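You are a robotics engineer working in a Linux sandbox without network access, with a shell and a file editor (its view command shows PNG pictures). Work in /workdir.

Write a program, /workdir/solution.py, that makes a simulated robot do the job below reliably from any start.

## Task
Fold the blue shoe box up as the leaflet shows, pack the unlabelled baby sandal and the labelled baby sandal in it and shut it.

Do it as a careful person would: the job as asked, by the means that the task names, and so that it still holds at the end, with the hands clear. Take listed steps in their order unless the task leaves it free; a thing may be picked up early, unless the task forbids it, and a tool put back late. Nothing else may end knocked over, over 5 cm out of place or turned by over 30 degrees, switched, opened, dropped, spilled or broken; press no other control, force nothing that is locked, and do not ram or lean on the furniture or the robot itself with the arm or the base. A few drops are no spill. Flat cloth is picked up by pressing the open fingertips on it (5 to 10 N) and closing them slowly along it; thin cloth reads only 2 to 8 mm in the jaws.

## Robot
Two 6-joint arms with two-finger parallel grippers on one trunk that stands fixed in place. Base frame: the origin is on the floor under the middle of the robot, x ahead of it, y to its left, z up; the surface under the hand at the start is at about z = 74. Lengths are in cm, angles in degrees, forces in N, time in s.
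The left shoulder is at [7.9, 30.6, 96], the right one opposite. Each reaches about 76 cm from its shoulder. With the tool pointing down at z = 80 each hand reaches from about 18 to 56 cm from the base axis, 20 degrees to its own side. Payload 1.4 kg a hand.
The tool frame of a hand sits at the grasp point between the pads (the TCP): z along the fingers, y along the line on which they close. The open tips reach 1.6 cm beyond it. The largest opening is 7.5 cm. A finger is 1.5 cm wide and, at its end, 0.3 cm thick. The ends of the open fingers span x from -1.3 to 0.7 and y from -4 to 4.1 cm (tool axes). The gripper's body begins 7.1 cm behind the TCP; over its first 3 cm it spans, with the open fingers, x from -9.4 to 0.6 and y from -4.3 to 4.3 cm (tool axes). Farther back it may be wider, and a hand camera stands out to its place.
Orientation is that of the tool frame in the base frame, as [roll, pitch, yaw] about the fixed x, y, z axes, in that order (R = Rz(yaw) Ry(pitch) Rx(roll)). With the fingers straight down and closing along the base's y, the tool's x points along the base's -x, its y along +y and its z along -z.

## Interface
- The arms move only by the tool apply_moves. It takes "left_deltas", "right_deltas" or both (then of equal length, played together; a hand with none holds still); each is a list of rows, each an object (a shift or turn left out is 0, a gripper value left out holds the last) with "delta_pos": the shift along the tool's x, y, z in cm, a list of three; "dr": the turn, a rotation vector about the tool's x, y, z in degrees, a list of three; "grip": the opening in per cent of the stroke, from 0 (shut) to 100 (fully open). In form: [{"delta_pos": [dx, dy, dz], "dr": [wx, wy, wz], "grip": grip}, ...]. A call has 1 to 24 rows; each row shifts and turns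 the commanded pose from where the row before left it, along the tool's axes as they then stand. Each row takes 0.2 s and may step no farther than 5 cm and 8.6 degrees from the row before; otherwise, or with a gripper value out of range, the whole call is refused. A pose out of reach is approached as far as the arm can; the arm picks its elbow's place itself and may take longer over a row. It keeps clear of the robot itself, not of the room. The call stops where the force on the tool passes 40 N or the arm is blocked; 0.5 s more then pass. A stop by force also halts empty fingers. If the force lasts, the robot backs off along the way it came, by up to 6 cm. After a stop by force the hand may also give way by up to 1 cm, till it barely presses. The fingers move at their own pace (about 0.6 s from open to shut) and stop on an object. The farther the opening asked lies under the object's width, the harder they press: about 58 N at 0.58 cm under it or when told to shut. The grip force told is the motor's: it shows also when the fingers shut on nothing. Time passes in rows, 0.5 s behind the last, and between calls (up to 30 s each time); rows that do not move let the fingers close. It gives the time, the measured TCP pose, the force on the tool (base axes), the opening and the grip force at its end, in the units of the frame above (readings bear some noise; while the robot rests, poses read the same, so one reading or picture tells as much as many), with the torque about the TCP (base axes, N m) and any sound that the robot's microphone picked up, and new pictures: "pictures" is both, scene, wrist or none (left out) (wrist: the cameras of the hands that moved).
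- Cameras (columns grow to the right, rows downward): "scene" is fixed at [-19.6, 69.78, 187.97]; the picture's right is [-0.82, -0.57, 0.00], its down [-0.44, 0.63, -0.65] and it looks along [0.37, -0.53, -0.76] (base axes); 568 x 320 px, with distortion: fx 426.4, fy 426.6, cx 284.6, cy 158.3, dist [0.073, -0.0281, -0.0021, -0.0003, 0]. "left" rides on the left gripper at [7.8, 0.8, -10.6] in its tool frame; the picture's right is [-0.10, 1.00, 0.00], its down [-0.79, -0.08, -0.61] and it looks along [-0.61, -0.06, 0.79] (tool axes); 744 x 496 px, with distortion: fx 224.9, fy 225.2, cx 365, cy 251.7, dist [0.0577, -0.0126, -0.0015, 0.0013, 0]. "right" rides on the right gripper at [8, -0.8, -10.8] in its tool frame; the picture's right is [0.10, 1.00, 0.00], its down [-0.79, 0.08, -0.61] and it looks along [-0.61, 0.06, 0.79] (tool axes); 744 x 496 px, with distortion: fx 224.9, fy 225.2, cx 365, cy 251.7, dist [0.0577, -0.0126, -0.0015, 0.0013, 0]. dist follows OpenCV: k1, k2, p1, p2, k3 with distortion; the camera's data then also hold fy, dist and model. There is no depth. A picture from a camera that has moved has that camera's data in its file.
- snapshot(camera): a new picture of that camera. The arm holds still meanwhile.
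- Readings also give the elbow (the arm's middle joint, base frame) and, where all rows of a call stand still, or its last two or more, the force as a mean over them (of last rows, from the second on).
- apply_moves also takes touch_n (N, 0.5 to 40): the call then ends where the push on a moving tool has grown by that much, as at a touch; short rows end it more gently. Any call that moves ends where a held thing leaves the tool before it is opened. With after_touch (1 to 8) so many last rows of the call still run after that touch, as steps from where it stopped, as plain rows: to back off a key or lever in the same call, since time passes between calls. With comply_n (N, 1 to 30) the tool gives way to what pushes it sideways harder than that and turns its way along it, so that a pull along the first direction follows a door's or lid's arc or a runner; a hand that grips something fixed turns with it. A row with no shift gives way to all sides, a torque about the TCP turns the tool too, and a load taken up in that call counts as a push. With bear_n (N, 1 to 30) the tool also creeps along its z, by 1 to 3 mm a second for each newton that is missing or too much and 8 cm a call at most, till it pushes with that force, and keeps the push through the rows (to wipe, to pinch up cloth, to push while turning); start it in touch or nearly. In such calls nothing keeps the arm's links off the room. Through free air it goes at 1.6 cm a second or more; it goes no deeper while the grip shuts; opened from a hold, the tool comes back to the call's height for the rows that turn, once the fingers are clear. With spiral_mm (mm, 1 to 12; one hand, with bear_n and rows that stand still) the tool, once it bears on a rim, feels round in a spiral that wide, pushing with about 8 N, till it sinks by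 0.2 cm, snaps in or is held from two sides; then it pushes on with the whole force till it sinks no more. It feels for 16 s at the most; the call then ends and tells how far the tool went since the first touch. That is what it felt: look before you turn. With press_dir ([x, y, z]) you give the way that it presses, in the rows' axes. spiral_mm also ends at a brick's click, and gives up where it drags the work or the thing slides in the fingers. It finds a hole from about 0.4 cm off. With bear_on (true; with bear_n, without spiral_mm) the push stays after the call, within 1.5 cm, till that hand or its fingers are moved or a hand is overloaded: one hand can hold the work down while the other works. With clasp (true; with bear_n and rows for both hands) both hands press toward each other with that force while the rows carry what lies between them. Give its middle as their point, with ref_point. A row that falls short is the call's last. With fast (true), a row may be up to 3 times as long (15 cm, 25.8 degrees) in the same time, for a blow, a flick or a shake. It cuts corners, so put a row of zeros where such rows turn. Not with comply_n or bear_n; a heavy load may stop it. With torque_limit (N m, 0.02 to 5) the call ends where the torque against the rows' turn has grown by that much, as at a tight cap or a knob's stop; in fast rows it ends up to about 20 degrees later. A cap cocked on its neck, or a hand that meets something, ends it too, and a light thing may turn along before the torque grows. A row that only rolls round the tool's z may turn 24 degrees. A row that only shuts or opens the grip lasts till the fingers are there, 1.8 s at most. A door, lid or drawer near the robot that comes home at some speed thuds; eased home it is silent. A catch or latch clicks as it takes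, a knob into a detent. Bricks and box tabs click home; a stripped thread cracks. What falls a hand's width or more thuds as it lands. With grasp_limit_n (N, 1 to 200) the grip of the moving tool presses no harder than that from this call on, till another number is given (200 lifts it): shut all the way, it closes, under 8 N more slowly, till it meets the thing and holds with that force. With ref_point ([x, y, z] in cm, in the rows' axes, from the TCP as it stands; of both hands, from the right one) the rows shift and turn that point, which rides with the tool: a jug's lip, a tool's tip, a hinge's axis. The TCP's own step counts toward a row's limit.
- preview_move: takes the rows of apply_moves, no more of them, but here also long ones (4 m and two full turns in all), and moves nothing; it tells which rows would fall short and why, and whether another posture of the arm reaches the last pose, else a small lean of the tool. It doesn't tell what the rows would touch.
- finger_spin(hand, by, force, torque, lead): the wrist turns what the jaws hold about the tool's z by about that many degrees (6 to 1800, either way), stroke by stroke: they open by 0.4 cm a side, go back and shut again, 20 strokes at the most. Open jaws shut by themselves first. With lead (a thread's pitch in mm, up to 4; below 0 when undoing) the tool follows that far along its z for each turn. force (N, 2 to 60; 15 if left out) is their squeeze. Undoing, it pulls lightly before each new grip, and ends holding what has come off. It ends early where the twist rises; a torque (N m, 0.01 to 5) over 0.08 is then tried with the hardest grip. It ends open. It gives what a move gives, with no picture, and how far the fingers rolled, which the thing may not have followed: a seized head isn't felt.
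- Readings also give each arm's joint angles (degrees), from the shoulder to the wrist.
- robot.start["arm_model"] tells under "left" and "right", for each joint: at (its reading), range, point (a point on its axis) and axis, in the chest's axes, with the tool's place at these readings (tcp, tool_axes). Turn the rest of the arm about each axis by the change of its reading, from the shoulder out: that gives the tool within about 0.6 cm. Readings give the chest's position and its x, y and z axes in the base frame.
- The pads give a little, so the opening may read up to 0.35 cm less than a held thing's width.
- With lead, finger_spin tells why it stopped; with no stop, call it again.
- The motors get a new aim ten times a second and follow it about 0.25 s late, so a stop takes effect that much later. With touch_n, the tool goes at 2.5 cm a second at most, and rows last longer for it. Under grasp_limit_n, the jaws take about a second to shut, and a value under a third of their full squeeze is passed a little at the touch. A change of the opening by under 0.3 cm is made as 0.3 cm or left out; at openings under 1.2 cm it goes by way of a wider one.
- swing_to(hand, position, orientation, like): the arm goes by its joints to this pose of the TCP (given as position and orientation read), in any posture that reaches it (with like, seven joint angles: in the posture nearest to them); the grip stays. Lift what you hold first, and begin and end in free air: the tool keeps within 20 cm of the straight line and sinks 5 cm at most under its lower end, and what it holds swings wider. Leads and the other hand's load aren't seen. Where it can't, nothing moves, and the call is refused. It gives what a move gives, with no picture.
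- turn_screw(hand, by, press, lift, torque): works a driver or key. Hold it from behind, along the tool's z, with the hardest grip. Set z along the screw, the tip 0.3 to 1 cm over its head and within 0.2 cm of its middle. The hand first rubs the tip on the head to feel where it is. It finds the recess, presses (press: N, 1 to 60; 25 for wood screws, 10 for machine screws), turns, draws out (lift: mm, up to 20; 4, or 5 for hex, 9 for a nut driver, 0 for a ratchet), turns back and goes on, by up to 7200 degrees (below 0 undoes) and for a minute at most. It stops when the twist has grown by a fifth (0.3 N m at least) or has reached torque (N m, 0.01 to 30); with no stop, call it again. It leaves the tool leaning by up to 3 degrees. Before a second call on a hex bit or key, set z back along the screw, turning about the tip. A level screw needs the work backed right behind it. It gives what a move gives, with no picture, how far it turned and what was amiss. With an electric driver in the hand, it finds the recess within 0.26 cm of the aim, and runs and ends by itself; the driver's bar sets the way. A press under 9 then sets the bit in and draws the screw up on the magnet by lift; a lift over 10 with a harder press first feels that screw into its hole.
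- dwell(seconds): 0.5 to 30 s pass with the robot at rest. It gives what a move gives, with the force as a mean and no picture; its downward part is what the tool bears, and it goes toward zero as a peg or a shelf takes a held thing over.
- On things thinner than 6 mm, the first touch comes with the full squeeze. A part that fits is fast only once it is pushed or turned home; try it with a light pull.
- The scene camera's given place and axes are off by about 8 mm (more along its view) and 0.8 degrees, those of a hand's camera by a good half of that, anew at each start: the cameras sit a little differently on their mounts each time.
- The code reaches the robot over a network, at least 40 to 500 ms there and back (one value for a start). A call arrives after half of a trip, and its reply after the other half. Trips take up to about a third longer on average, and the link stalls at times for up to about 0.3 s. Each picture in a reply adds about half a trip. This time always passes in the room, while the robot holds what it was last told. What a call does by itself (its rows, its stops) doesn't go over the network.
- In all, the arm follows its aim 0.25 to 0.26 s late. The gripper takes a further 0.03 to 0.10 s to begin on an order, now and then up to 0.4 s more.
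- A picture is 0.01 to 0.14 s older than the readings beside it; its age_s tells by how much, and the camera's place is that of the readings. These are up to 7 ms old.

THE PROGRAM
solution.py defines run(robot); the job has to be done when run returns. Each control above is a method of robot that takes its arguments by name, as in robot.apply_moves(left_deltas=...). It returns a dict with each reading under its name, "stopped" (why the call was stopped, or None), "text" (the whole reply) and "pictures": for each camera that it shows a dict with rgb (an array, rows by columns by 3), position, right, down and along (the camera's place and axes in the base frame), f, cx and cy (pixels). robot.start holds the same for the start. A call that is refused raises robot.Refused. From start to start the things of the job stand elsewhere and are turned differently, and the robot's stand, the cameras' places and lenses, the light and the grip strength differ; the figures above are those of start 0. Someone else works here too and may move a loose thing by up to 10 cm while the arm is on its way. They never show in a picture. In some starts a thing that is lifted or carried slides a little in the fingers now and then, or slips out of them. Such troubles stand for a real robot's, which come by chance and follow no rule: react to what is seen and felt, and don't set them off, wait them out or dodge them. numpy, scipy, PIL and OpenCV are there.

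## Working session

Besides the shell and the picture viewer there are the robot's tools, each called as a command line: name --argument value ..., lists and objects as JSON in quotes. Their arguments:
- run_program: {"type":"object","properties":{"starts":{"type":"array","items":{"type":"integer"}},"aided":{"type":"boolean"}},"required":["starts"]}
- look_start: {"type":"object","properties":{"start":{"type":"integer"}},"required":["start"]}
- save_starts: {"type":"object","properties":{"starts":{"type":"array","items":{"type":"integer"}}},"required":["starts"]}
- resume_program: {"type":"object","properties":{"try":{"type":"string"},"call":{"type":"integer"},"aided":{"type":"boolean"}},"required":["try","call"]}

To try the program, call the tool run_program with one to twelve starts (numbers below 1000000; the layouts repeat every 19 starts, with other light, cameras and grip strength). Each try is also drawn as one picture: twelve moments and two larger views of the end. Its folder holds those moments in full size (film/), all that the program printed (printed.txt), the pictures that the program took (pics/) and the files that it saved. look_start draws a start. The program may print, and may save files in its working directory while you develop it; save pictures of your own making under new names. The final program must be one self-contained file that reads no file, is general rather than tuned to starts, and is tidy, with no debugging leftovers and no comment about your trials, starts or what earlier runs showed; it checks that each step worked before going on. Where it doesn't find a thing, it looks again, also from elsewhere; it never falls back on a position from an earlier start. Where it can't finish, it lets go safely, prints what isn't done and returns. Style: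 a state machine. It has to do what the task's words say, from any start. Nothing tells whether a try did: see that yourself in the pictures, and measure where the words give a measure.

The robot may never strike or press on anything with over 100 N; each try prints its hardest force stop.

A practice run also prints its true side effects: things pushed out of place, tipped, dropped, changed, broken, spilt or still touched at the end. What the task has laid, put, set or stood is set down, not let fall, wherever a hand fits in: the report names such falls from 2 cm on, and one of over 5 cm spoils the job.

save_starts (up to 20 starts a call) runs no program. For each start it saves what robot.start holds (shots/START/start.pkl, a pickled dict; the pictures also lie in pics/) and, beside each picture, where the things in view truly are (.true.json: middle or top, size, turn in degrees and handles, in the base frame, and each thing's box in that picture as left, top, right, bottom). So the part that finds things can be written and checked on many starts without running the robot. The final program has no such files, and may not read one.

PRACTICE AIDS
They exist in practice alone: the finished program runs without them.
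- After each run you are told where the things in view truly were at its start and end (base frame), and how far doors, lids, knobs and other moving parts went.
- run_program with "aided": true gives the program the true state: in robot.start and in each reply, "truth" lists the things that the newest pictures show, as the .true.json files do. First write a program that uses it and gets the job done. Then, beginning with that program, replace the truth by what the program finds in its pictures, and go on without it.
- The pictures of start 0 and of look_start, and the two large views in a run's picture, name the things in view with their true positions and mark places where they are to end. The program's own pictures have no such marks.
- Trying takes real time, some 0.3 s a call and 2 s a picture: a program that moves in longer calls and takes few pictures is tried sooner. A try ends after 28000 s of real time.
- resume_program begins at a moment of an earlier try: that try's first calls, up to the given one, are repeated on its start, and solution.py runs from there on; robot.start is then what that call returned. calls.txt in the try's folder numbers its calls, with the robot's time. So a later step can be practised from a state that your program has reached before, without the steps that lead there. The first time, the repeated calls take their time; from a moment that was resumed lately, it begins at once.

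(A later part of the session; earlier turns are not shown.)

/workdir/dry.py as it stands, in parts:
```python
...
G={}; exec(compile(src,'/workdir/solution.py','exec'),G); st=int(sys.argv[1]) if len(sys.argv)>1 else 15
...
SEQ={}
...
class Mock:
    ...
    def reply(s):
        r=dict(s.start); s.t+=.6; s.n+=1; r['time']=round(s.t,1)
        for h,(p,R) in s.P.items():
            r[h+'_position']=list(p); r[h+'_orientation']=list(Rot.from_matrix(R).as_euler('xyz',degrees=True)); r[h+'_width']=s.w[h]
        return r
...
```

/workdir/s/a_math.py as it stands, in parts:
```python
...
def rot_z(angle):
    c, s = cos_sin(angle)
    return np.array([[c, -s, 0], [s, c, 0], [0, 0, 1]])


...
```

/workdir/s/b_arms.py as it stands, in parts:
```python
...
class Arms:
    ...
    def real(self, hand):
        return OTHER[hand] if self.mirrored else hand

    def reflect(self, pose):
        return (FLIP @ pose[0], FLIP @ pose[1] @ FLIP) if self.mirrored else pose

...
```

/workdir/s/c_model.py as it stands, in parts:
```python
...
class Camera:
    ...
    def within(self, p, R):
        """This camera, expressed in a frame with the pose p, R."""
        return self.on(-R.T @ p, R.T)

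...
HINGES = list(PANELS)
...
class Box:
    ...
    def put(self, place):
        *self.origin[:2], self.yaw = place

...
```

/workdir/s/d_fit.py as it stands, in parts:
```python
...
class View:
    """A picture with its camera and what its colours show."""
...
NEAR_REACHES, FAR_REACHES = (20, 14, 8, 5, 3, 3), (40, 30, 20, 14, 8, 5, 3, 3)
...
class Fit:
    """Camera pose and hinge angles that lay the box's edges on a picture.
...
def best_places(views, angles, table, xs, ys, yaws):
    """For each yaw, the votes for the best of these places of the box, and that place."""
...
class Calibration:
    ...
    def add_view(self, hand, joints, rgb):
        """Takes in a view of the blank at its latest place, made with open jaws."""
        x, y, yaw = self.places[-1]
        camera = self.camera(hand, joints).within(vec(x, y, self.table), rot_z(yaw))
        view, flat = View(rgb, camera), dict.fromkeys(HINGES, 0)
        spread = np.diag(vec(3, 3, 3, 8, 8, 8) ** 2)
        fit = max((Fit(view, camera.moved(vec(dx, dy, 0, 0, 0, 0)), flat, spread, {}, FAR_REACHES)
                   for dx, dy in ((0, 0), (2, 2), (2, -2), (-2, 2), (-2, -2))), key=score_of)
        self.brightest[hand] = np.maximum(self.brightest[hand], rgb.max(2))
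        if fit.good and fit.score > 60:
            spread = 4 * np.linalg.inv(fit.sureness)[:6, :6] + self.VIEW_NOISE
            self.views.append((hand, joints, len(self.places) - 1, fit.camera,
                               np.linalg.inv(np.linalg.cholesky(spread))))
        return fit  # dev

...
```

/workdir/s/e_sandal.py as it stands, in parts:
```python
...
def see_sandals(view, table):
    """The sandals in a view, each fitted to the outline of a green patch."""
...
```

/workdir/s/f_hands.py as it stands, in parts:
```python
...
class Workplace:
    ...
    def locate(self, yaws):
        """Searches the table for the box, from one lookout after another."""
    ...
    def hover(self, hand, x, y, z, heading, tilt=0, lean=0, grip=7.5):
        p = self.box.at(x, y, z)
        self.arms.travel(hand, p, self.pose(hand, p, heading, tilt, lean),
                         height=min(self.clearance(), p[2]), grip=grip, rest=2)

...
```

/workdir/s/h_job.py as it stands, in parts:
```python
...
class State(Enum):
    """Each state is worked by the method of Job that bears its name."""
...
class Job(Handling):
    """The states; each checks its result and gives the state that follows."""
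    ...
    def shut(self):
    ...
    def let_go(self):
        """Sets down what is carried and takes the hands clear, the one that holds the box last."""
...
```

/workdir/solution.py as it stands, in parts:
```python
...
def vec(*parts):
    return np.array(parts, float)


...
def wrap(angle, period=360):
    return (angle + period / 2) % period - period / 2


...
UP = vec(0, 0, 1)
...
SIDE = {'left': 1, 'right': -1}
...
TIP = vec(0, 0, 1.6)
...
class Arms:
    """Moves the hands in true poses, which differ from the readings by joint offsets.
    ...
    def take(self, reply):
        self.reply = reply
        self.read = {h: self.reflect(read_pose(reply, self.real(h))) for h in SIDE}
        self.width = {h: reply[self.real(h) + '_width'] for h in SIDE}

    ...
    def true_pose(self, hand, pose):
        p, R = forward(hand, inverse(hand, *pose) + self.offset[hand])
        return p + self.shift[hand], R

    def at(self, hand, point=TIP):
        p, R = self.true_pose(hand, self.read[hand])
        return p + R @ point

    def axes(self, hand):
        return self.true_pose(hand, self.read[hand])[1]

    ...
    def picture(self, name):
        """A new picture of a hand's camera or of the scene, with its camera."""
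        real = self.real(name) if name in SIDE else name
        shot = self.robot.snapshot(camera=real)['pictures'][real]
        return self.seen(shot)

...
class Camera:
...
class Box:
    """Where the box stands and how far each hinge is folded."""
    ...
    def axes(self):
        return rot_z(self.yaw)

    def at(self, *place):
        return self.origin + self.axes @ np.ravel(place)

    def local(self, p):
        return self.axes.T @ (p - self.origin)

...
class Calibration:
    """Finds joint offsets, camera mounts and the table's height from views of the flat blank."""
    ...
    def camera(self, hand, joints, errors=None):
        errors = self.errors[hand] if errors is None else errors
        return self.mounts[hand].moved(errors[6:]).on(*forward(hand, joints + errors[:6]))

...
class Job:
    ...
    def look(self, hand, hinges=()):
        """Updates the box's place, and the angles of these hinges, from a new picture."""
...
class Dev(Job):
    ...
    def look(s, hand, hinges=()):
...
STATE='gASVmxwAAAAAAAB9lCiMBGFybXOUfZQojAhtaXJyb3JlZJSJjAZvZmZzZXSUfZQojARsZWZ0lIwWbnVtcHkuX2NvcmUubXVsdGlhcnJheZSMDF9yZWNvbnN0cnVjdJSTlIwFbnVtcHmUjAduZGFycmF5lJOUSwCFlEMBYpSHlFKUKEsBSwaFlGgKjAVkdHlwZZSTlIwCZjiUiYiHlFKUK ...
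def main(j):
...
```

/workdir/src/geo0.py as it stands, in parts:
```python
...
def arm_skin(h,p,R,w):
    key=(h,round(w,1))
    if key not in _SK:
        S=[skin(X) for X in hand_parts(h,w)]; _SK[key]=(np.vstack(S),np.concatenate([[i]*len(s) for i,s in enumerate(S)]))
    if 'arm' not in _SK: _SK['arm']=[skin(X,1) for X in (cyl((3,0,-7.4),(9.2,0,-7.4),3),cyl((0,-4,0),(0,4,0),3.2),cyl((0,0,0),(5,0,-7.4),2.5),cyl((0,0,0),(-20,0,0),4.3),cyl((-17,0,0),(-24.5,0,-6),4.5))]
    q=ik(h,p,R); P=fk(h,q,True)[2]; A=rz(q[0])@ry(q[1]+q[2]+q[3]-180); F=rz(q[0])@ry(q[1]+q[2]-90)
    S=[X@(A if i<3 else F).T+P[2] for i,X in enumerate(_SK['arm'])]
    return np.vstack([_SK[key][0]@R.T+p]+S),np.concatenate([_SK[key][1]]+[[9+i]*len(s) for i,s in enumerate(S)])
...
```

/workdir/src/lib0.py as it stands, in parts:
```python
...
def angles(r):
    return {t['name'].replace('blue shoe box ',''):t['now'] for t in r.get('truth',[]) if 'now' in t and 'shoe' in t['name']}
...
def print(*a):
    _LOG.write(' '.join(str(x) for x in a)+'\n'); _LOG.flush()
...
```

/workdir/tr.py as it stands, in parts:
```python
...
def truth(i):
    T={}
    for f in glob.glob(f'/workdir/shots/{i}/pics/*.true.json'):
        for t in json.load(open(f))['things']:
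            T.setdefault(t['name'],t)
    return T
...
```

```bash
cd /workdir && cat s/z_dev.py; echo ------; cat mk.py; echo ------; cat dry.py; echo -----; cat lg.sh; echo ----; cat vz.py; echo ---; cat tr.py; cat fm.py
```

```text
# ---------------------------------------------------------------- development only
import pickle, base64, sys, traceback
np.set_printoptions(precision=1, suppress=True, linewidth=170)
_LOG = open('log.txt', 'w')
def log(*a):
    _LOG.write(' '.join(str(x) for x in a) + '\n'); _LOG.flush()
def fmt(v): return '(' + ' '.join('%.1f' % x for x in v) + ')'
def short(k): return ''.join(w[0] for w in k.split()).upper() if k not in ('far wing', 'flap') else {'far wing': 'FWi', 'flap': 'FL'}[k]
def fang(A): return ' '.join('%s=%.0f' % (short(k), v) for k, v in A.items() if abs(v) > 1.9)
class Spy:
    def __init__(s, robot):
        s.r = robot; s.start = robot.start; s.Refused = robot.Refused; s.things = {}; s.n = 0; s.pics = 0; s.absorb(robot.start)
    def absorb(s, r):
        s.last = r
        for t in r.get('truth', []): s.things[t['name']] = t
        if r.get('stopped') or any('reach' in k for k in r): log('!! STOP', r['time'], r['stopped'], [str(r[k])[-120:] for k in r if 'reach' in k]); s.stops = getattr(s, '__dict__').get('stops', 0) + 1
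        if s.__dict__.get('stops', 0) > 3: raise RuntimeError('too many stops')
        for k in r if 'time' in r else ():
            if not k.startswith(('left_', 'right_', 'chest', 'left joints', 'right joints')) and k not in ('time', 'stopped', 'text', 'pictures', 'truth', 'arm_model'): log('!! KEY', r.get('time'), k, str(r[k])[:150])
        for l in r.get('text', '').split('\n') if 'time' in r else ():
            if l.strip() and not l.startswith(('left_', 'right_', 'chest', 'time', 'truth', 'left joints', 'right joints')): log('!! TEXT', r.get('time'), l[:200])
        return r
    def __getattr__(s, name):
        def call(**k):
            s.n += 1
            return s.absorb(getattr(s.r, name)(**k))
        return call
class Dev(Job):
    use_truth = True
    def true_angles(s):
        A = {}
        for n, t in s.arms.robot.things.items():
            if 'now' in t and 'shoe box' in n:
                n = n.replace('blue shoe box ', '').replace('lid ', '')
                a, b = ('far', 'near') if s.arms.mirrored else ('near', 'far')
                A[n.replace('left', a).replace('right', b)] = t['now']
        return A
    def true_box(s):
        b = s.arms.robot.things.get('blue shoe box')
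        if b is None: return None
        x, y, z = b['centre']
        return vec(x, -y, wrap(180 - b['yaw']), b['tilt']) if s.arms.mirrored else vec(x, y, b['yaw'], b['tilt'])
    def note(s, tag, hand=None, point=TIP):
        a = s.arms; t = s.true_box(); o = ['##', tag, a.reply['time']]
        if hand:
            p, R = a.true_pose(hand, a.sent[hand])
            o += ['tip', fmt(s.box.local(a.at(hand, point))), 'lag', fmt(s.box.axes.T @ (p + R @ point - a.at(hand, point))), 'w', a.width[hand]]
        log(*o, '' if t is None else fmt(t), fang(s.true_angles()))
    def view(s, hand):
        rgb, camera = Job.view(s, hand)
        if not DRY:
            s.k = getattr(s, 'k', 0) + 1
            pickle.dump(dict(hand=hand, rgb=rgb, cam=camera.__dict__, box=s.box and dict(s.box.__dict__), true=s.true_box(), angles=s.true_angles(), things=s.arms.robot.things,
                             pose={h: (s.arms.at(h, 0 * TIP), s.arms.axes(h), s.arms.width[h]) for h in SIDE}, hinges=getattr(s, 'asked', ()), time=s.arms.reply['time']), open('view%03d.pkl' % s.k, 'wb'))
        return rgb, camera
    def look(s, hand, hinges=()):
        s.asked = hinges
        if DRY:
            for n in hinges: s.box.angles[n] = DRY(s, n)
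            return True
        if s.use_truth:
            s.arms.picture('scene') if s.scene else None
            s.box.angles.update({k: v if abs(v) > 1 else 0 for k, v in s.true_angles().items()})
        fit = Job.look(s, hand, hinges); t = s.true_box(); T = s.true_angles()
        log('look', s.k, hand[0], s.arms.reply['time'], fit and (int(fit.count), round(float(fit.error), 2)), 'off', fit and fmt(fit.change[2:5]), 'box', fmt([*s.box.origin[:2], s.box.yaw]), '' if t is None else 'err ' + fmt(np.r_[s.box.origin[:2], s.box.yaw] - t[:3]),
            fang({k: v for k, v in s.box.angles.items() if k in hinges}), '| dA', fang({k: s.box.angles[k] - T[k] for k in T}))
        if s.use_truth: s.box.angles.update({k: v if abs(v) > 1 else 0 for k, v in T.items()})
        return fit
    scene = False
    def save(s, name):
        if DRY: return
        c = dict(s.calibration.__dict__, brightest=None, views=None, mounts={h: m.__dict__ for h, m in s.calibration.mounts.items()})
        rest = {k: v for k, v in s.__dict__.items() if k not in ('arms', 'calibration', 'box')}
        pickle.dump(dict(arms={k: v for k, v in s.arms.__dict__.items() if k in ('mirrored', 'offset', 'shift', 'sent')}, cal=c, box=s.box.__dict__, rest=rest, things=s.arms.robot.things, time=s.arms.reply['time']), open(name + '.ck', 'wb'))
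        log('CHECKPOINT', name, s.arms.reply['time'])
    def load(s, d):
        s.arms.__dict__.update(d['arms']); s.arms.take(s.arms.robot.start); s.__dict__.update(d['rest'])
        s.arms.robot.things = {**d['things'], **s.arms.robot.things}
        s.calibration = Calibration.__new__(Calibration); s.calibration.__dict__.update(d['cal'])
        s.calibration.mounts = {h: Camera(**m) for h, m in d['cal']['mounts'].items()}
        s.box = Box(0, 0, 0, 74); s.box.__dict__.update(d['box']); s.box.angles.setdefault('base', 0)
    def truth_start(s):
        s.calibration = Calibration(s.arms); s.calibration.places.append(s.true_box()[:3])
        for h in SIDE: s.arms.swing(h, HOME[h], DOWN)
        if DRY: s.box = Box(*s.true_box()[:3], 74); return
        s.survey(); log('calib', len(s.calibration.views), s.calibration.errors, s.calibration.table, s.calibration.places)
DRY = None
def run(robot):
    j = Dev(Spy(robot)); globals()['JOB'] = j
    if STATE: j.load(pickle.loads(base64.b64decode(STATE)))
    try: main(j)
    except Exception:
        log('!! EXC', traceback.format_exc()[-600:])
        if DRY: raise
------
import sys,base64,pickle,glob,re
# mk.py 'python body of main(j)' [run checkpoint]
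body=sys.argv[1]; state='None'
if body.endswith('.py'): body=open(body).read()
else: body='def main(j):\n'+''.join('    '+l+'\n' for l in body.split('\n'))
if len(sys.argv)>2:
    run,name=sys.argv[2:4]; run=glob.glob(f'runs/{run}*')[0]; b=open(f'{run}/{name}.ck','rb').read(); state=repr(base64.b64encode(b).decode()); t=pickle.loads(b)['time']
    print(run,[l.strip() for l in open(f'{run}/calls.txt') if abs(float(l.split()[1])-t)<0.06])
open('solution.py','w').write(''.join(open(f).read() for f in sorted(glob.glob('s/[a-z]_*.py')))+f'STATE={state}\n'+body)
------
import sys,os,pickle,numpy as np,base64,warnings
from scipy.spatial.transform import Rotation as Rot
warnings.simplefilter('ignore')
os.makedirs('/tmp/dry',exist_ok=True); src=open('/workdir/solution.py').read(); os.chdir('/tmp/dry')
G={}; exec(compile(src,'/workdir/solution.py','exec'),G); st=int(sys.argv[1]) if len(sys.argv)>1 else 15
LIM=float(sys.argv[2]) if len(sys.argv)>2 else 1.5
sys.path.insert(0,'/workdir'); from tr import truth
import dev as D
SEQ={}
def dry_angle(j,n):
    k=SEQ[n]=SEQ.get(n,-1)+1
    seq=[12 if j.box.angles[n]<20 else 83,86] if "side" in n else [25] if n=="back wall" else [0,70] if n=="flap" else [0,85]
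    return seq[min(k,len(seq)-1)]
G['DRY']=dry_angle
A=G['Arms']; order=A.order
class Pose(tuple): pass
def noforce(s,hand,point,p,R,force=None):
    o=Pose(order(s,hand,point,p,R,force*np.array([1,1,0]) if os.environ.get('SLIP') and force is not None else None))
    o.forced=order(s,hand,point,p,R,force); return o
A.order=noforce
from scipy.spatial import cKDTree
def linkgap(a,b):
    cut=lambda S:(S[0][S[1]>=9],S[1][S[1]>=9])
    return min(D.gap(cut(a),b),D.gap(a,cut(b)))
play=A.play; LAST={}
def checked(s,paths,**k):
    w=(9,); b=99
    for goals in list(zip(*paths.values()))[::-2][::-1]:
        for h,g in zip(paths,goals): LAST[h]=getattr(g,'forced',g)
        S={h:D.arm_skin(h,*LAST.get(h,s.sent[h]),s.width[h]) for h in ('left','right')}; w=min(w,linkgap(*S.values()))
        for h in paths: X,I=S[h]; b=min(b,X[(I<9)&(X[:,2]<84.5),0].min(initial=99))
    if b<18: print(where(),'| command body %.1f'%b)
    if w[0]<LIM+1: print(where(),'| command',float(w[0]),w[1:])
    return play(s,paths,**k)
A.play=checked
def where():
    f=sys._getframe(); o=[]
    while f:
        if f.f_code.co_filename.endswith('solution.py') and isinstance(f.f_locals.get('self'),G['Job']): o.append(f.f_code.co_name+':'+str(f.f_lineno)+(' '+str(f.f_locals['name']) if 'name' in f.f_locals and not o else ''))
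        f=f.f_back
    return ' < '.join(o[:3])
GRID={n:(lambda g:np.vstack([g[(g@P.normals.T<=P.limits).all(1)],P.rim]))(np.array([[x,y,0] for x in np.arange(-15.3,15.4,.6) for y in np.arange(-23,39,.6)])) for n,P in G['PANELS'].items()}
def cardtree():
    b=G['JOB'].box
    if b is None: return cKDTree(np.zeros((1,3)))
    return cKDTree(np.vstack([(GRID[n]@R.T+p)@b.axes.T+b.origin for n,(p,R) in G['panel_frames'](b.angles).items()]))
class Mock:
    class Refused(Exception): pass
    def __init__(s):
        s.start=pickle.load(open(f'/workdir/shots/{st}/start.pkl','rb')); s.start['truth']=list(truth(st).values()); s.t=0; s.n=0
        s.P={h:(np.array(s.start[h+'_position']),D.rpy(s.start[h+'_orientation'])) for h in ('left','right')}; s.w={'left':7.5,'right':7.5}
        if G.get('STATE'):
            d=pickle.loads(base64.b64decode(G['STATE'])); s.P=dict(d['arms']['sent']); s.start['truth']=list(d['things'].values()); s.start=s.reply()
    def reply(s):
        r=dict(s.start); s.t+=.6; s.n+=1; r['time']=round(s.t,1)
        for h,(p,R) in s.P.items():
            r[h+'_position']=list(p); r[h+'_orientation']=list(Rot.from_matrix(R).as_euler('xyz',degrees=True)); r[h+'_width']=s.w[h]
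        return r
    def swing_to(s,hand,position,orientation): s.P[hand]=(np.array(position),D.rpy(orientation)); return s.reply()
    def snapshot(s,camera): return s.reply()
    def dwell(s,seconds): s.t+=seconds; return s.reply()
    def apply_moves(s,**k):
        worst=(9,); cw=(9,); K=cardtree(); body=99; low=99; mq=99; a=G['JOB'].arms
        N=max(len(k.get(h+'_deltas',[])) for h in s.P); assert N<=24
        for i in range(N):
            for h in s.P:
                if h+'_deltas' not in k: continue
                r=k[h+'_deltas'][i]; p,R=s.P[h]; d=np.array(r.get('delta_pos',[0,0,0.])); w=np.array(r.get('dr',[0,0,0.]))
                assert np.linalg.norm(d)<=5 and np.linalg.norm(w)<=8.6,(d,w)
                s.P[h]=(p+R@d,R@Rot.from_rotvec(np.radians(w)).as_matrix()); s.w[h]=r.get('grip',s.w[h]/.075)*.075
                mq=min(mq,G['joint_margin'](G['inverse'](h,*s.P[h])))
            if i%2==0 or i==N-1:
                S={h:D.arm_skin(h,*(s.P[h] if a.mirrored else a.true_pose(h,s.P[h])),s.w[h]) for h in s.P}
                worst=min(worst,D.gap(*S.values())+(i,))
                for h in S:
                    if h+'_deltas' in k:
                        X,I=S[h]; m=(I<9)&(X[:,2]<84.5)
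                        if m.any(): body=min(body,X[m,0].min())
                        m=(I!=0)&(I!=2); d=K.query(X[m],distance_upper_bound=3)[0]; cw=min(cw,(round(d.min(),1),h,D.PART[I[m][d.argmin()]]))
                        low=min(low,X[(I>3)|(I==1)|(I==3),2].min())
        o=[]
        if worst[0]<LIM: o.append(f'hands {float(worst[0])} {worst[1:]}')
        if cw[0]<1.2: o.append(f'card {float(cw[0])} {cw[1:]}')
        if body<17.3: o.append(f'body x={body:.1f}')
        if low<76: o.append(f'low z={low:.1f}')
        if mq<3: o.append(f'joint {mq:.1f}')
        if o: print(where(),'|',*o)
        s.t+=.2*N
        return s.reply()
m=Mock()
try: G['run'](m); print('dry ok',m.n,'calls',round(m.t),'s')
except Exception:
    import traceback; print(traceback.format_exc()[-900:])
-----
#!/bin/bash
d=$(ls -dt runs/*/ | head -1); echo $d; date +%T; grep -E "${1:-.}" $d/log.txt | sed -E 's/ (IW|WT|FW|NS|FS|NFE|FFE|NBE|FBE)=(8[6-9]|9[0-2])\b//g' | cut -c1-${2:-200} | head -${3:-60}
----
import pickle,glob,cv2,numpy as np,sys,os
exec(''.join(open(f).read() for f in sorted(glob.glob('/workdir/s/[a-e]_*.py'))))
np.set_printoptions(precision=1,suppress=True,linewidth=170)
def short(k): return ''.join(w[0] for w in k.split()).upper() if k not in ('far wing', 'flap') else {'far wing': 'FWi', 'flap': 'FL'}[k]
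def fang(A): return ' '.join('%s=%.0f' % (short(k), v) for k, v in A.items() if abs(v) > 1.9)
def load(f):
    d=pickle.load(open(f,'rb')); d['camera']=Camera(**d['cam']); d['f']=f
    if d['box']:
        b=Box(0,0,0,74); b.__dict__.update(d['box']); b.angles={**dict.fromkeys(HINGES,0.),**b.angles}; d['B']=b
    return d
def draw(rgb,cam,angles,col=(255,255,0)):
    im=np.ascontiguousarray(rgb).copy()
    for n,(p,R) in panel_frames(angles).items():
        X=PANELS[n].rim@R.T+p; X=X[(X-cam.p)@cam.R[:,2]>2]
        for u in cam.project(X): cv2.circle(im,(int(round(u[0])),int(round(u[1]))),0,col,-1)
    return im
def montage(T,n=3,name='v/a.png'):
    T=list(T)
    while len(T)%n: T.append(T[0]*0)
    cv2.imwrite('/workdir/'+name,np.vstack([np.hstack(T[i:i+n]) for i in range(0,len(T),n)])[...,::-1])
def look(v,box,angles,slack,reaches=(20,14,8,5,3,3)):
    before=v.camera.within(box.origin,box.axes); swing = np.r_[np.radians(np.cross(UP, before.p)), UP] * 4
    spread = np.diag(vec(1.5, 1.5, 0.3, 0.5, 0.5, 0.1) ** 2) + np.outer(swing, swing)
    return Fit(v,before,angles,spread,{**{n:3 for n in HINGES if angles[n]},**slack},reaches)
def get(r,k): return load(glob.glob(f'/workdir/runs/{r}*/view{k:03d}.pkl')[0])
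def drawfit(v,cam,angles):
    im=np.ascontiguousarray(v.rgb).copy(); P,X,o,_=visible_edges(cam,panel_frames(angles)); u,n=image_normals(cam,P,X); off,fd=find_edges(v,u,n,o,3)
    for a,b,c in zip(u,o,fd): cv2.circle(im,(int(round(a[0])),int(round(a[1]))),1,((0,255,0) if b else (0,255,255)) if c else ((255,0,0) if b else (255,0,255)),-1)
    return im
---
import json,glob,pickle,numpy as np
def truth(i):
    T={}
    for f in glob.glob(f'/workdir/shots/{i}/pics/*.true.json'):
        for t in json.load(open(f))['things']:
            T.setdefault(t['name'],t)
    return T
if __name__=='__main__':
  for i in range(19):
    T=truth(i); d=pickle.load(open(f'shots/{i}/start.pkl','rb'))
    b=T.get('blue shoe box'); 
    print(i,'box',b['centre'],b['size'],b['yaw'],'|',[(T[n]['centre'],T[n]['yaw'],T[n]['size']) if n in T else None for n in ('unlabelled baby sandal','labelled baby sandal')], d['left_position'],d['right_position'],d['chest position'])
  names=set()
  for i in range(19): names|=set(truth(i))
  print(names)
  for i in (1,4,8):
    T=truth(i); b=T['blue shoe box']; c=np.array(b['centre']); a=np.radians(b['yaw']); R=np.array([[np.cos(a),-np.sin(a),0],[np.sin(a),np.cos(a),0],[0,0,1]])
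    print(i)
    for n,t in T.items():
        if 'pivot' in t: print(n,'c',((np.array(t['centre'])-c)@R).round(2),'p',((np.array(t['pivot'])-c)@R).round(2),'ax',(np.array(t['axis'])@R).round(2),'h',((np.array(t['handles'])-c)@R).round(2) if 'handles' in t else '',t['shut_open'])
        elif 'sandal' not in n and 'shirt' not in n: print(t)
import cv2,glob,sys,os,numpy as np
d=sorted(glob.glob('/workdir/runs/*/'),key=os.path.getmtime)[-1] if len(sys.argv)<3 else glob.glob(f'/workdir/runs/{sys.argv[2]}*/')[0]
f=sorted(glob.glob(d+'film/*')); ids=[int(x) for x in sys.argv[1].split(',')]; T=[]
for i in ids:
    im=cv2.imread(f[i]); im=cv2.resize(im[40:340,120:480],None,fx=1.3,fy=1.3); cv2.putText(im,os.path.basename(f[i]),(4,16),0,.5,(0,255,255),1); T.append(im)
while len(T)%3 and len(T)>3: T.append(T[0]*0)
cv2.imwrite('/workdir/v/a.png',np.vstack([np.hstack(T[i:i+3]) for i in range(0,len(T),3)])); print([os.path.basename(x) for x in f])
```

```bash
cd /workdir && python3 - <<'E'
import re
s=open('s/h_job.py').read()
i=s.index('\n\ndef run(robot):')
s=s[:i]+'''
    def work(self, state):
        """Goes from state to state; one that fails is begun anew after a fresh look."""
        failures, lost = Counter(), False
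        while state is not State.DONE:
            try:
                self.save(state, lost)
                if lost and state is not State.SEARCH:
                    self.locate(range(-72, 73, 6))
                state, lost = getattr(self, state.name.lower())(), False
            except (Trouble, self.arms.robot.Refused) as trouble:
                print('%s: %s' % (state.value, trouble))
                self.note('TROUBLE %s: %s' % (state.name, trouble))
                self.let_go()
                failures[state], lost = failures[state] + 1, True
                if failures[state] > 6:
                    left = list(State)[list(State).index(state):-1]
                    print('Not done: ' + ', '.join(step.value for step in left))
                    return
        print('The sandals are packed and the box is shut.')


def run(robot):
    Job(robot).work(State.SEARCH)
'''
open('s/h_job.py','w').write(s)
E
cat > s/z_dev.py <<'E'

# ---------------------------------------------------------------- development only
import pickle, base64, sys, traceback, zlib
np.set_printoptions(precision=1, suppress=True, linewidth=170)
_LOG = open('log.txt', 'w')
def log(*a):
    _LOG.write(' '.join(str(x) for x in a) + '\n'); _LOG.flush()
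def fmt(v): return '(' + ' '.join('%.1f' % x for x in v) + ')'
def short(k): return ''.join(w[0] for w in k.split()).upper() if k not in ('far wing', 'flap') else {'far wing': 'FWi', 'flap': 'FL'}[k]
def fang(A): return ' '.join('%s=%.0f' % (short(k), v) for k, v in A.items() if abs(v) > 1.9)
class Halt(Exception): pass
class Spy:
    def __init__(s, robot):
        s.r = robot; s.start = robot.start; s.Refused = robot.Refused; s.things = {}; s.n = 0; s.time = 0; s.absorb(robot.start)
    def absorb(s, r):
        s.last = r; s.time = r.get('time', s.time)
        for t in r.get('truth', []): s.things[t['name']] = t
        if r.get('stopped') or any('reach' in k for k in r): log('!! STOP', r['time'], r['stopped'], [str(r[k])[-160:] for k in r if 'reach' in k], where())
        for k in r if 'time' in r else ():
            if not k.startswith(('left_', 'right_', 'chest', 'left joints', 'right joints')) and k not in ('time', 'stopped', 'text', 'pictures', 'truth', 'arm_model'): log('!! KEY', r.get('time'), k, str(r[k])[:110], where(1))
        return r
    def __getattr__(s, name):
        def call(**k):
            s.n += 1
            return s.absorb(getattr(s.r, name)(**k))
        return call
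def where(n=3):
    f = sys._getframe(); o = []
    while f:
        if isinstance(f.f_locals.get('self'), Job) and f.f_code.co_name != 'work': o.append(f.f_code.co_name + ':' + str(f.f_lineno))
        f = f.f_back
    return '<'.join(o[:n])
def plain(x):
    if isinstance(x, Camera): return ('CAM', x.__dict__)
    if type(x) in (list, tuple): return type(x)(plain(v) for v in x)
    if type(x) is dict: return {k: plain(v) for k, v in x.items()}
    return x
def rich(x):
    if type(x) is tuple and len(x) == 2 and type(x[0]) is str and x[0] == 'CAM': return Camera(**x[1])
    if type(x) in (list, tuple): return type(x)(rich(v) for v in x)
    if type(x) is dict: return {k: rich(v) for k, v in x.items()}
    return x
class Dev(Job):
    limit, until, troubles, k, c, count, state = 3, None, 0, 0, 0, 0, None
    def true_angles(s):
        A = {}
        for n, t in s.arms.robot.things.items():
            if 'now' in t and 'shoe box' in n:
                n = n.replace('blue shoe box ', '').replace('lid ', '')
                a, b = ('far', 'near') if s.arms.mirrored else ('near', 'far')
                A[n.replace('left', a).replace('right', b)] = t['now']
        return A
    def true_box(s):
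        b = s.arms.robot.things.get('blue shoe box')
        if b is None: return None
        x, y, z = b['centre']
        return vec(x, -y, wrap(180 - b['yaw']), b['tilt']) if s.arms.mirrored else vec(x, y, b['yaw'], b['tilt'])
    def true_sandals(s):
        m = -1 if s.arms.mirrored else 1
        return ' '.join(n[0].upper() + fmt([t['centre'][0], m * t['centre'][1], t['centre'][2] - 74, wrap(m * (t['yaw'] + 90), 180), t.get('tilt', 0)]) for n, t in s.arms.robot.things.items() if n.endswith('baby sandal'))
    def note(s, tag, hand=None, point=TIP, every=1, sandals=False):
        s.count += 1
        if s.count % every: return
        a = s.arms; t = s.true_box(); o = ['##', tag, a.robot.time]
        if hand:
            p, R = a.true_pose(hand, a.sent[hand])
            o += [hand[0], fmt(a.at(hand, point) - 74 * UP if sandals else s.box.local(a.at(hand, point))), 'lag', fmt(s.box.axes.T @ (p + R @ point - a.at(hand, point))), 'w', a.width[hand]]
        log(*o, '' if t is None else fmt(t), s.true_sandals() if sandals else fang(s.true_angles()))
        if tag.startswith('TROUBLE'):
            log('   at', ' < '.join('%s:%d' % (f.name, f.lineno) for f in traceback.extract_tb(sys.exc_info()[2])[::-1][:5]))
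            if not DRY: s.arms.picture('scene')
            s.troubles += 1
            if s.troubles >= s.limit: raise Halt()
    def view(s, hand):
        v = Job.view(s, hand)
        if not DRY:
            s.k += 1
            pickle.dump(dict(hand=hand, rgb=v.rgb, cam=v.camera.__dict__, box=dict(s.box.__dict__), true=s.true_box(), angles=s.true_angles(), things=s.arms.robot.things, mirrored=s.arms.mirrored,
                             pose={h: (s.arms.at(h, 0 * TIP), s.arms.axes(h), s.arms.width[h]) for h in SIDE}, time=s.arms.robot.time, where=where()), open('view%03d.pkl' % s.k, 'wb'))
        return v
    def seen(s, hand, fit, angles, scans):
        t, T = s.true_box(), s.true_angles(); s.pending = ['look', s.k, hand[0], s.arms.robot.time, '%d/%d e%.1f' % (getattr(fit, 'count', 0), getattr(fit, 'wrong', 0), getattr(fit, 'error', 9)), '' if fit.good else 'BAD']
        s.pending += [fang({k: v for k, v in angles.items() if k in scans})] if type(scans) is dict else [] if scans is None else [' '.join('%.2f%s' % (a, fmt(b)) for a, b in scans)]
        s.pending += ['| dA', fang({k: angles[k] - T[k] for k in T if abs(angles[k] - T[k]) > 4})] if T else []
        if not fit.good: log(*s.pending, '' if t is None else fmt(t)); s.pending = None
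    def adopt(s, hand, view, fit):
        Job.adopt(s, hand, view, fit); t = s.true_box()
        log(*s.pending, 'box', fmt(s.box.place), '' if t is None else 'err ' + fmt(s.box.place - t[:3]))
    def survey(s):
        try: Job.survey(s)
        finally:
            c = s.calibration; t = s.true_box()
            log('calib', len(c.views), getattr(c, 'residuals', None), '%.2f' % c.table, fmt(s.box.place), '' if t is None else 'err ' + fmt(s.box.place - t[:3]))
    def save(s, name, lost=False):
        if isinstance(name, State):
            s.state = name.name; name = name.name.lower()
            if s.until == s.state: s.until = None; s.save(name); raise Halt()
        s.c += 1; name = '%s%d' % (name, s.c)
        log('CHECKPOINT', name, s.arms.robot.time, 'lost' * lost)
        if DRY: return
        c = dict(s.calibration.__dict__); c['brightest'] = {h: b.copy() for h, b in c['brightest'].items()}
        for b in c['brightest'].values(): b[:190] = 0; b[340:] = 0; b[:, :230] = 0; b[:, 520:] = 0
        if len(c['places']) > 1 and s.state != 'LAY_OUT': c['brightest'] = None
        rest = {k: v for k, v in s.__dict__.items() if k in ('held', 'tray', 'taken', 'state', 'c') or k not in ('arms', 'calibration', 'box', 'pending', 'k', 'count', 'troubles', 'limit', 'until')}
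        pickle.dump(dict(arms={k: v for k, v in s.arms.__dict__.items() if k not in ('robot', 'reply', 'read', 'width')}, cal=plain(c), box=s.box.__dict__, rest=rest, things=s.arms.robot.things, time=s.arms.robot.time, lost=lost), open(name + '.ck', 'wb'))
    def load(s, robot, d):
        s.arms = Arms(robot); s.arms.__dict__.update(d['arms']); s.arms.take(robot.start); s.__dict__.update(d['rest'])
        robot.things = {**d['things'], **robot.things}; robot.time = d['time']
        s.calibration = Calibration.__new__(Calibration); s.calibration.__dict__.update(rich(d['cal']))
        s.box = Box(0, 0, 0, 74); s.box.__dict__.update(d['box'])
DRY = None
def run(robot):
    robot = Spy(robot)
    if STATE: j = Dev.__new__(Dev); j.load(robot, pickle.loads(zlib.decompress(base64.b64decode(STATE))))
    else: j = Dev(robot); j.state = 'SEARCH'
    globals()['JOB'] = j
    try: main(j); log('END', robot.time, robot.n, 'calls', j.troubles, 'troubles', fang(j.true_angles()))
    except Halt: log('HALT', robot.time, fang(j.true_angles()))
    except Exception:
        log('!! EXC', traceback.format_exc()[-700:])
        if DRY: raise
E
cat > mk.py <<'E'
import sys,base64,pickle,glob,re,zlib
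# mk.py 'python body of main(j)' [run checkpoint]   (GO = j.work(State[j.state]))
body=sys.argv[1].replace('GO','j.work(State[j.state])'); state='None'
if body.endswith('.py'): body=open(body).read()
else: body='def main(j):\n'+''.join('    '+l+'\n' for l in body.split('\n'))
if len(sys.argv)>2:
    run,name=sys.argv[2:4]; f=sorted(glob.glob(f'runs/{run}*/{name}*.ck'))[0]; run=f.rsplit('/',1)[0]; b=open(f,'rb').read(); state=repr(base64.b64encode(zlib.compress(b)).decode()); t=pickle.loads(b)['time']
    print(f,[l.strip() for l in open(f'{run}/calls.txt') if abs(float(l.split()[1])-t)<0.06])
open('solution.py','w').write(''.join(open(f).read() for f in sorted(glob.glob('s/[a-z]_*.py')))+f'STATE={state}\n'+body)
E
cat > final.py <<'E'
import glob,re,ast
src=''.join(open(f).read() for f in sorted(glob.glob('/workdir/s/[a-y]_*.py')))
out=[l for l in src.split('\n') if not (l.endswith('# dev') or re.match(r'\s+self\.(note|save|seen)\(',l))]
src='\n'.join(out); ast.parse(src); open('/workdir/solution.py','w').write(src)
print(len(out),'lines; longest',max(map(len,out)))
E
python3 final.py && python3 -c "
import importlib.util as u; s=u.spec_from_file_location('m','/workdir/solution.py'); m=u.module_from_spec(s); s.loader.exec_module(m); print('ok')"; head -5 runs/058*/calls.txt; ls runs | tail -3; cat dev.py | head -60; ls runs/058*/
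```

```text
1747 lines; longest 105
ok
1 0.9 s swing_to
2 2.2 s swing_to
3 6.2 s apply_moves
4 6.4 s snapshot
5 9.6 s apply_moves
056_start15
057_start15
058_start15
def _load(*names):
    for f in names: exec(open(f'/workdir/src/{f}.py').read().split('\n_LOG=')[0],globals())
_load('lib0','cam0','fit0')
from scipy.optimize import least_squares
from tr import truth
YAW=[16.11,20.29,162.32,18.34,29.19,9.3,-27.7,25.69,35.79,-7.92,31.99,13.72,-8.57,-8.93,-3.43,2.29,23.7,-27.79,24.37]
exec(open('/workdir/src/geo0.py').read())
calls.txt
film
film.png
log.txt
lowered.ck
pics
printed.txt
solution.py
view041.pkl
view042.pkl
view043.pkl
view044.pkl
view045.pkl
view046.pkl
view047.pkl
view048.pkl
view049.pkl
view050.pkl
view051.pkl
view052.pkl
view053.pkl
view054.pkl
view055.pkl
view056.pkl
```

```bash
cd /workdir && cat > t9.py <<'E'
import time,pickle,glob,numpy as np
exec(''.join(open(f).read() for f in sorted(glob.glob('s/[a-y]_*.py'))))
np.set_printoptions(precision=1,suppress=True,linewidth=170)
from tr import truth
class R:
    pass
for i in range(19):
    r=R(); r.start=pickle.load(open(f'shots/{i}/start.pkl','rb')); j=Job(r); T=truth(i); b=T['blue shoe box']; t=np.r_[b['centre'][:2],b['yaw']]
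    V={n:View(*j.arms.seen(r.start['pictures'][n])) for n in ('scene','right','left')}
    t0=time.time()
    P=best_places([V['scene']],j.box.angles,74,np.arange(22,66,2),np.arange(-36,20,2),range(-180,180,6))
    P2=best_places([V['scene'],V['right']],j.box.angles,74,np.arange(22,66,2),np.arange(-36,20,2),range(-180,180,6))
    t1=time.time()
    tu=[e for e in P2 if abs(wrap(e[1][2]-P2[0][1][2]))>90]
    F=[j.fit(V['right'],j.box.angles,p) for _,p in P2[:3]+tu[:3]]; f=max(F,key=score_of); j.adopt('right',V['right'],f)
    S={n:see_sandals(V[n],74) for n in ('left','right')}
    print(i,'sc %.2f'%P[0][0],np.array(P[0][1])-t,'both %.2f/%.2f'%(P2[0][0],tu[0][0]),np.array(P2[0][1])-t,f.good,f.count,f.wrong,[round(x.score) if x.score>-1e9 else None for x in F],j.box.place-t,'%.1f %.1f'%(t1-t0,time.time()-t1),[(n[0],s.p[:2].round().tolist(),round(s.area)) for n in S for s in S[n]])
E
python3 t9.py
```

```text
0 sc 0.41 [0.6 0.7 2. ] both 0.98/0.92 [-1.4  0.7  2. ] True 141 1 [129, 128, 8, 8, 8, 9] [-1.   0.1  1.5] 3.7 0.3 [('l', [35.0, 29.0], 74), ('r', [31.0, -48.0], 82)]
1 sc 0.77 [-0.9 -1.  -2. ] both 1.59/1.47 [-0.9 -1.  -2. ] True 277 1 [257, 256, -30, -30, -28, -33] [ 0.3 -0.9 -3.5] 3.4 0.4 [('l', [50.0, 30.0], 97), ('r', [36.0, -45.0], 97), ('r', [51.0, 29.0], 112)]
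2 sc 0.46 [ 0.4 -1.5  0. ] both 1.02/0.97 [ 0.4 -1.5  0. ] True 227 3 [214, 215, 59, 59, 59, 59] [ 2.4 -1.3 -3.2] 3.2 0.4 [('r', [34.0, -54.0], 93), ('r', [60.0, 27.0], 204)]
3 sc 0.78 [0.3 0.1 0. ] both 1.51/1.34 [0.3 0.1 0. ] True 261 8 [235, 234, 234, -25, -29, -26] [ 0.8  0.2 -0.2] 3.6 0.4 [('l', [41.0, 33.0], 87), ('r', [47.0, -48.0], 126), ('r', [42.0, 32.0], 102)]
4 sc 0.80 [0.7 0.2 1. ] both 1.29/1.25 [0.7 0.2 1. ] True 160 7 [141, 142, 138, -23, -26, -6] [ 5.8 -0.2 -4.9] 3.4 0.5 [('l', [49.0, 24.0], 87), ('r', [56.0, -50.0], 73), ('r', [60.0, 23.0], 100)]
5 sc 0.60 [ 0.1 -1.3  3. ] both 1.37/1.23 [0.1 0.7 3. ] True 281 3 [257, 257, 255, -17, -28, -25] [-0.7  1.5  5.9] 3.5 0.3 [('l', [31.0, 32.0], 78), ('r', [61.0, -44.0], 39)]
6 sc 0.61 [-0.1 -0.4 -2. ] both 1.49/1.34 [ 1.9 -0.4 -2. ] True 268 10 [244, 243, 243, -13, -16, -15] [ 2.9 -0.2 -2.2] 3.3 0.4 [('l', [49.0, 33.0], 77), ('r', [44.0, -47.0], 76), ('r', [54.0, 34.0], 118)]
7 sc 0.84 [-0.4  1.8 -2. ] both 1.26/1.22 [-2.4  1.8  4. ] True 176 5 [160, 160, 26, -23, -21, -11] [-2.5 -0.4  2.6] 3.9 0.4 [('l', [39.0, 35.0], 73), ('r', [45.0, -49.0], 96)]
8 sc 0.91 [-0.8 -0.9  0. ] both 1.36/1.29 [-0.8 -0.9  0. ] True 136 13 [118, 118, 116, -23, -22, 0] [-2.9  1.5  3.3] 3.7 0.4 [('l', [61.0, 19.0], 53), ('r', [52.0, -49.0], 84), ('r', [56.0, 17.0], 129)]
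9 sc 0.86 [-0.5  1.4  2. ] both 1.53/1.42 [-0.5 -0.6  2. ] True 287 2 [255, 255, -46, -46, -46, -49] [0.2 0.1 1.4] 3.6 0.4 [('l', [53.0, 31.0], 101), ('r', [43.0, -57.0], 106), ('r', [49.0, 25.0], 80)]
10 sc 0.41 [  -8.6   12.  -182. ] both 0.97/0.93 [ 1.4 -2.  -2. ] True 159 8 [140, 138, -35, -35, -41, -24] [ 2.6 -1.  -2.8] 3.7 0.4 [('l', [61.0, 35.0], 93), ('r', [40.0, -50.0], 82), ('r', [65.0, 30.0], 170)]
11 sc 0.63 [-0.5 -2.2 -2. ] both 1.25/1.13 [-0.5 -0.2 -2. ] True 218 9 [191, 191, 16, 16, 15, 24] [ 1.   0.5 -0.8] 4.0 0.4 [('r', [43.0, -53.0], 98), ('r', [51.0, 25.0], 172)]
12 sc 0.86 [-0.3  0.2  3. ] both 1.33/1.25 [-0.3  0.2  3. ] True 225 8 [200, 199, 195, -21, -22, 25] [ 1.3 -0.5 -0.8] 3.6 0.4 [('l', [47.0, 35.0], 59), ('l', [64.0, -41.0], 55), ('r', [64.0, -47.0], 111)]
13 sc 0.66 [-0.5 -1.7 -3. ] both 1.21/1.15 [-2.5 -1.7  3. ] True 223 3 [203, 201, 201, 35, 15, 36] [-2.3  0.6  2.8] 3.9 0.4 [('l', [30.0, 35.0], 83), ('r', [47.0, -47.0], 91)]
14 sc 0.68 [-1.   1.7  3. ] both 1.52/1.43 [1.  1.7 3. ] True 251 3 [232, 232, -10, -10, -13, -13] [-0.8  0.8  1.3] 3.8 0.4 [('l', [57.0, 36.0], 79), ('r', [48.0, -45.0], 100), ('r', [55.0, 38.0], 175)]
15 sc 0.57 [0.  1.9 4. ] both 1.40/1.29 [ 0.   1.9 -2. ] True 200 6 [179, 180, 176, 1, 2, 1] [0.1 0.5 1.3] 4.0 0.4 [('l', [32.0, 38.0], 74), ('r', [31.0, -46.0], 82)]
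16 sc 0.88 [ 0.5 -0.1  0. ] both 1.63/1.53 [ 0.5 -0.1  0. ] True 239 4 [211, 211, 210, -8, -9, -8] [ 0.3  0.6 -0.9] 3.7 0.4 [('l', [43.0, 25.0], 92), ('r', [28.0, -46.0], 79), ('r', [45.0, 27.0], 122)]
17 sc 0.76 [-1.6  1.  -2. ] both 1.56/1.47 [-1.6  1.  -2. ] True 239 3 [215, 214, 213, -46, -48, -46] [ 0.5  0.7 -0.3] 4.0 0.4 [('l', [38.0, -38.0], 121), ('l', [46.0, 38.0], 126), ('r', [41.0, -37.0], 91), ('r', [51.0, 43.0], 53)]
18 sc 0.95 [-0.3  0.   0. ] both 1.38/1.24 [-0.3  0.   0. ] True 172 7 [152, 152, 151, -4, -12, -4] [0.6 0.3 0.9] 4.0 0.4 [('l', [53.0, 34.0], 80), ('l', [60.0, -44.0], 33), ('r', [42.0, -40.0], 68)]
```

```bash
cd /workdir && python3 - <<'E'
s=open('s/d_fit.py').read()
old=s[s.index("        x, y, yaw = self.places[-1]\n        camera = self.camera(hand, joints).within"):s.index("        self.brightest[hand] = np.maximum")]
new='''        view, flat = View(rgb, self.camera(hand, joints)), dict.fromkeys(HINGES, 0)
        around = self.places[-1][:, None] + np.outer((1, 1, 2), np.arange(-7.5, 8, 1.5))
        guesses = [place for _, place in best_places([view], flat, self.table, *around)[:3]]
        fit = max((Fit(view, view.camera.within(vec(x, y, self.table), rot_z(yaw)), flat,
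                       np.diag(vec(3, 3, 3, 8, 8, 8) ** 2), {}, FAR_REACHES)
                   for x, y, yaw in guesses + self.places[-1:]), key=score_of)
'''
s=s.replace(old,new); open('s/d_fit.py','w').write(s)
s=open('dry.py').read()
a=s.index('SEQ={}'); b=s.index("A=G['Arms']")
s=s[:a]+'''SEQ={}; G['DRY']=True; J=G['Dev']; T=truth(st)
class FakeFit: good=True; score=1
def look(j,hand,scans=None):
    for n in scans or ():
        k=SEQ[n]=SEQ.get(n,-1)+1
        seq=[12,86] if "side" in n else [25] if n=="back wall" else [67] if n=="flap" else [90] if n=='lid' else [85]
        j.box.angles[n]=seq[min(k,len(seq)-1)]
    return G['View'].__new__(G['View'])
J.look=look; J.seen=lambda *a:None
def fit(j,*a,**k): f=FakeFit(); f.angles=j.box.angles; return f
J.fit=fit
def adopt(j,*a):
    if not SEQ.get('found'): SEQ['found']=1; j.box.put(j.true_box()[:3])
J.adopt=adopt if not G.get('STATE') else lambda *a:None
G['best_places']=lambda *a:[(1,(0,0,0))]
C=G['Calibration']; C.add_view=lambda *a:None; C.solve=lambda s:True
SAND={}
def sandals():
    if not SAND:
        m=-1 if G['JOB'].arms.mirrored else 1
        for n,t in T.items():
            if n.endswith('baby sandal'): SAND[n]=G['Sandal'](np.array([t['centre'][0],m*t['centre'][1],74.]),m*(t['yaw']+90),82)
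    return SAND
G['see_sandals']=lambda v,z:list(sandals().values())
sd=J.set_down
def set_down(j,hand,p,R):
    n=min(sandals(),key=lambda n:np.linalg.norm(SAND[n].p-j.taken[1])); SAND[n]=G['Sandal'](np.r_[p[:2],74],G['bearing'](-R[:,0]),82); print('   set down',n,p.round(1)); sd(j,hand,p,R)
J.set_down=set_down
def contents(j):
    j.hover('right',0,0,15,90); k=sum(max(abs(j.box.local(s.p)))<9 for s in sandals().values()); return [k>0,k>1],[]
J.contents=contents
fs=J.free_spot
def free_spot(j,hand,views): return fs(j,hand,[G['View'](*j.arms.seen(j.arms.robot.start['pictures'][n])) for n in ('scene',j.arms.real(hand))])
J.free_spot=free_spot
if os.environ.get('OVER'):
    tu=J.table_under; J.table_under=lambda *a:tu(*a) and False
'''+s[b:]
s=s.replace("d=pickle.loads(base64.b64decode(G['STATE']))","d=pickle.loads(G['zlib'].decompress(base64.b64decode(G['STATE'])))")
s=s.replace("r[h+'_width']=s.w[h]\n","r[h+'_width']=max(s.w[h],s.least(h))\n        if 'lock_front' in where(): r['heard']='click'\n")
s=s.replace("    def reply(s):","    def least(s,h):\n        j=G.get('JOB')\n        if j is None: return 0\n        return 3.9 if 'lift' in where() or (j.taken and j.arms.real(j.taken[0])==h) else .7 if 'take_front' in where() or (j.tray is not None and j.arms.real('right')==h) else .16\n    def reply(s):")
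s=s.replace("S={h:D.arm_skin(h,*(s.P[h] if a.mirrored else a.true_pose(h,s.P[h])),s.w[h]) for h in s.P}","S={a.real(h):D.arm_skin(a.real(h),*a.true_pose(a.real(h),a.reflect(s.P[h])),s.w[h]) for h in s.P}")
s=s.replace("if h+'_deltas' in k:\n                        X,I","if a.real(h)+'_deltas' in k:\n                        X,I")
s=s.replace("try: G['run'](m); print('dry ok',m.n,'calls',round(m.t),'s')","try: G['run'](m); print('dry ok',m.n,'calls',round(m.t),'s'); os.system('grep -A1 -E \"TROUBLE|EXC\" log.txt')")
s=s.replace("G['Job']): o.append","G['Job']) and f.f_code.co_name!='work': o.append")
open('dry.py','w').write(s)
E
python3 mk.py 'GO' && time python3 dry.py 15 2>&1 | cut -c1-170 | head -120
```

```text
   set down labelled baby sandal [ 60.  -36.   75.8]
go_home:1020 < survey:1006 < lay_out:1560 | joint 2.4
table_under:1125 < break_crease:1571 < fold_side:1586 | command body 13.6
table_under:1125 < break_crease:1571 < fold_side:1586 | body x=14.6
table_under:1128 < break_crease:1571 < fold_side:1586 | command body 14.6
table_under:1128 < break_crease:1571 < fold_side:1586 | body x=14.6
hold:1054 < front:1627 | card 0.6 ('left', 'f1up')
roll_front:1264 < front:1633 | card 1.1 ('right', 'f2up')
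lock_front:1277 < front:1637 | card 1.1 ('right', 'plate')
lock_front:1277 < front:1637 | card 0.1 ('right', 'plate')
lock_front:1277 < front:1637 | card 0.1 ('right', 'plate')
lock_front:1277 < front:1637 | card 0.1 ('right', 'plate')
lock_front:1277 < front:1637 | card 0.1 ('right', 'plate')
lock_front:1277 < front:1637 | card 0.1 ('right', 'plate')
withdraw:1038 < front:1640 | card 0.6 ('right', 'plate')
release:1062 < front:1644 | card 0.5 ('left', 'f1up')
back:1654 | card 0.3 ('left', 'f2up')
turn_tray:1308 < wings:1670 | card 1.1 ('right', 'f2up')
swing_by:1231 < wings:1674 | card 0.7 ('left', 'plate')
swing_by:1231 < wings:1674 | card 0.1 ('left', 'plate')
swing_by:1234 < wings:1674 | card 0.2 ('left', 'plate')
swing_by:1231 < wings:1674 | card 0.7 ('left', 'plate')
swing_by:1231 < wings:1674 | card 0.1 ('left', 'plate')
swing_by:1234 < wings:1674 | card 0.2 ('left', 'plate')
pinch:1217 < swing_by:1230 < flap:1689 | card 1.1 ('left', 'f1up')
swing_by:1231 < flap:1689 | card 1.1 ('left', 'f1up')
   set down unlabelled baby sandal [41.  -5.6 76. ]
set_down:1447 < stow:1513 < pack:1711 | card 0.5 ('left', 'f1up')
   set down labelled baby sandal [ 37.5 -11.6  76. ]
set_down:1447 < stow:1513 < pack:1711 | card 0.5 ('right', 'f2up')
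lower_lid:1340 < shut:1727 | card 0.1 ('left', 'f1up')
The sandals are packed and the box is shut.
dry ok 306 calls 780 s
real	0m21.177s
user	0m20.775s
sys	0m0.200s
```

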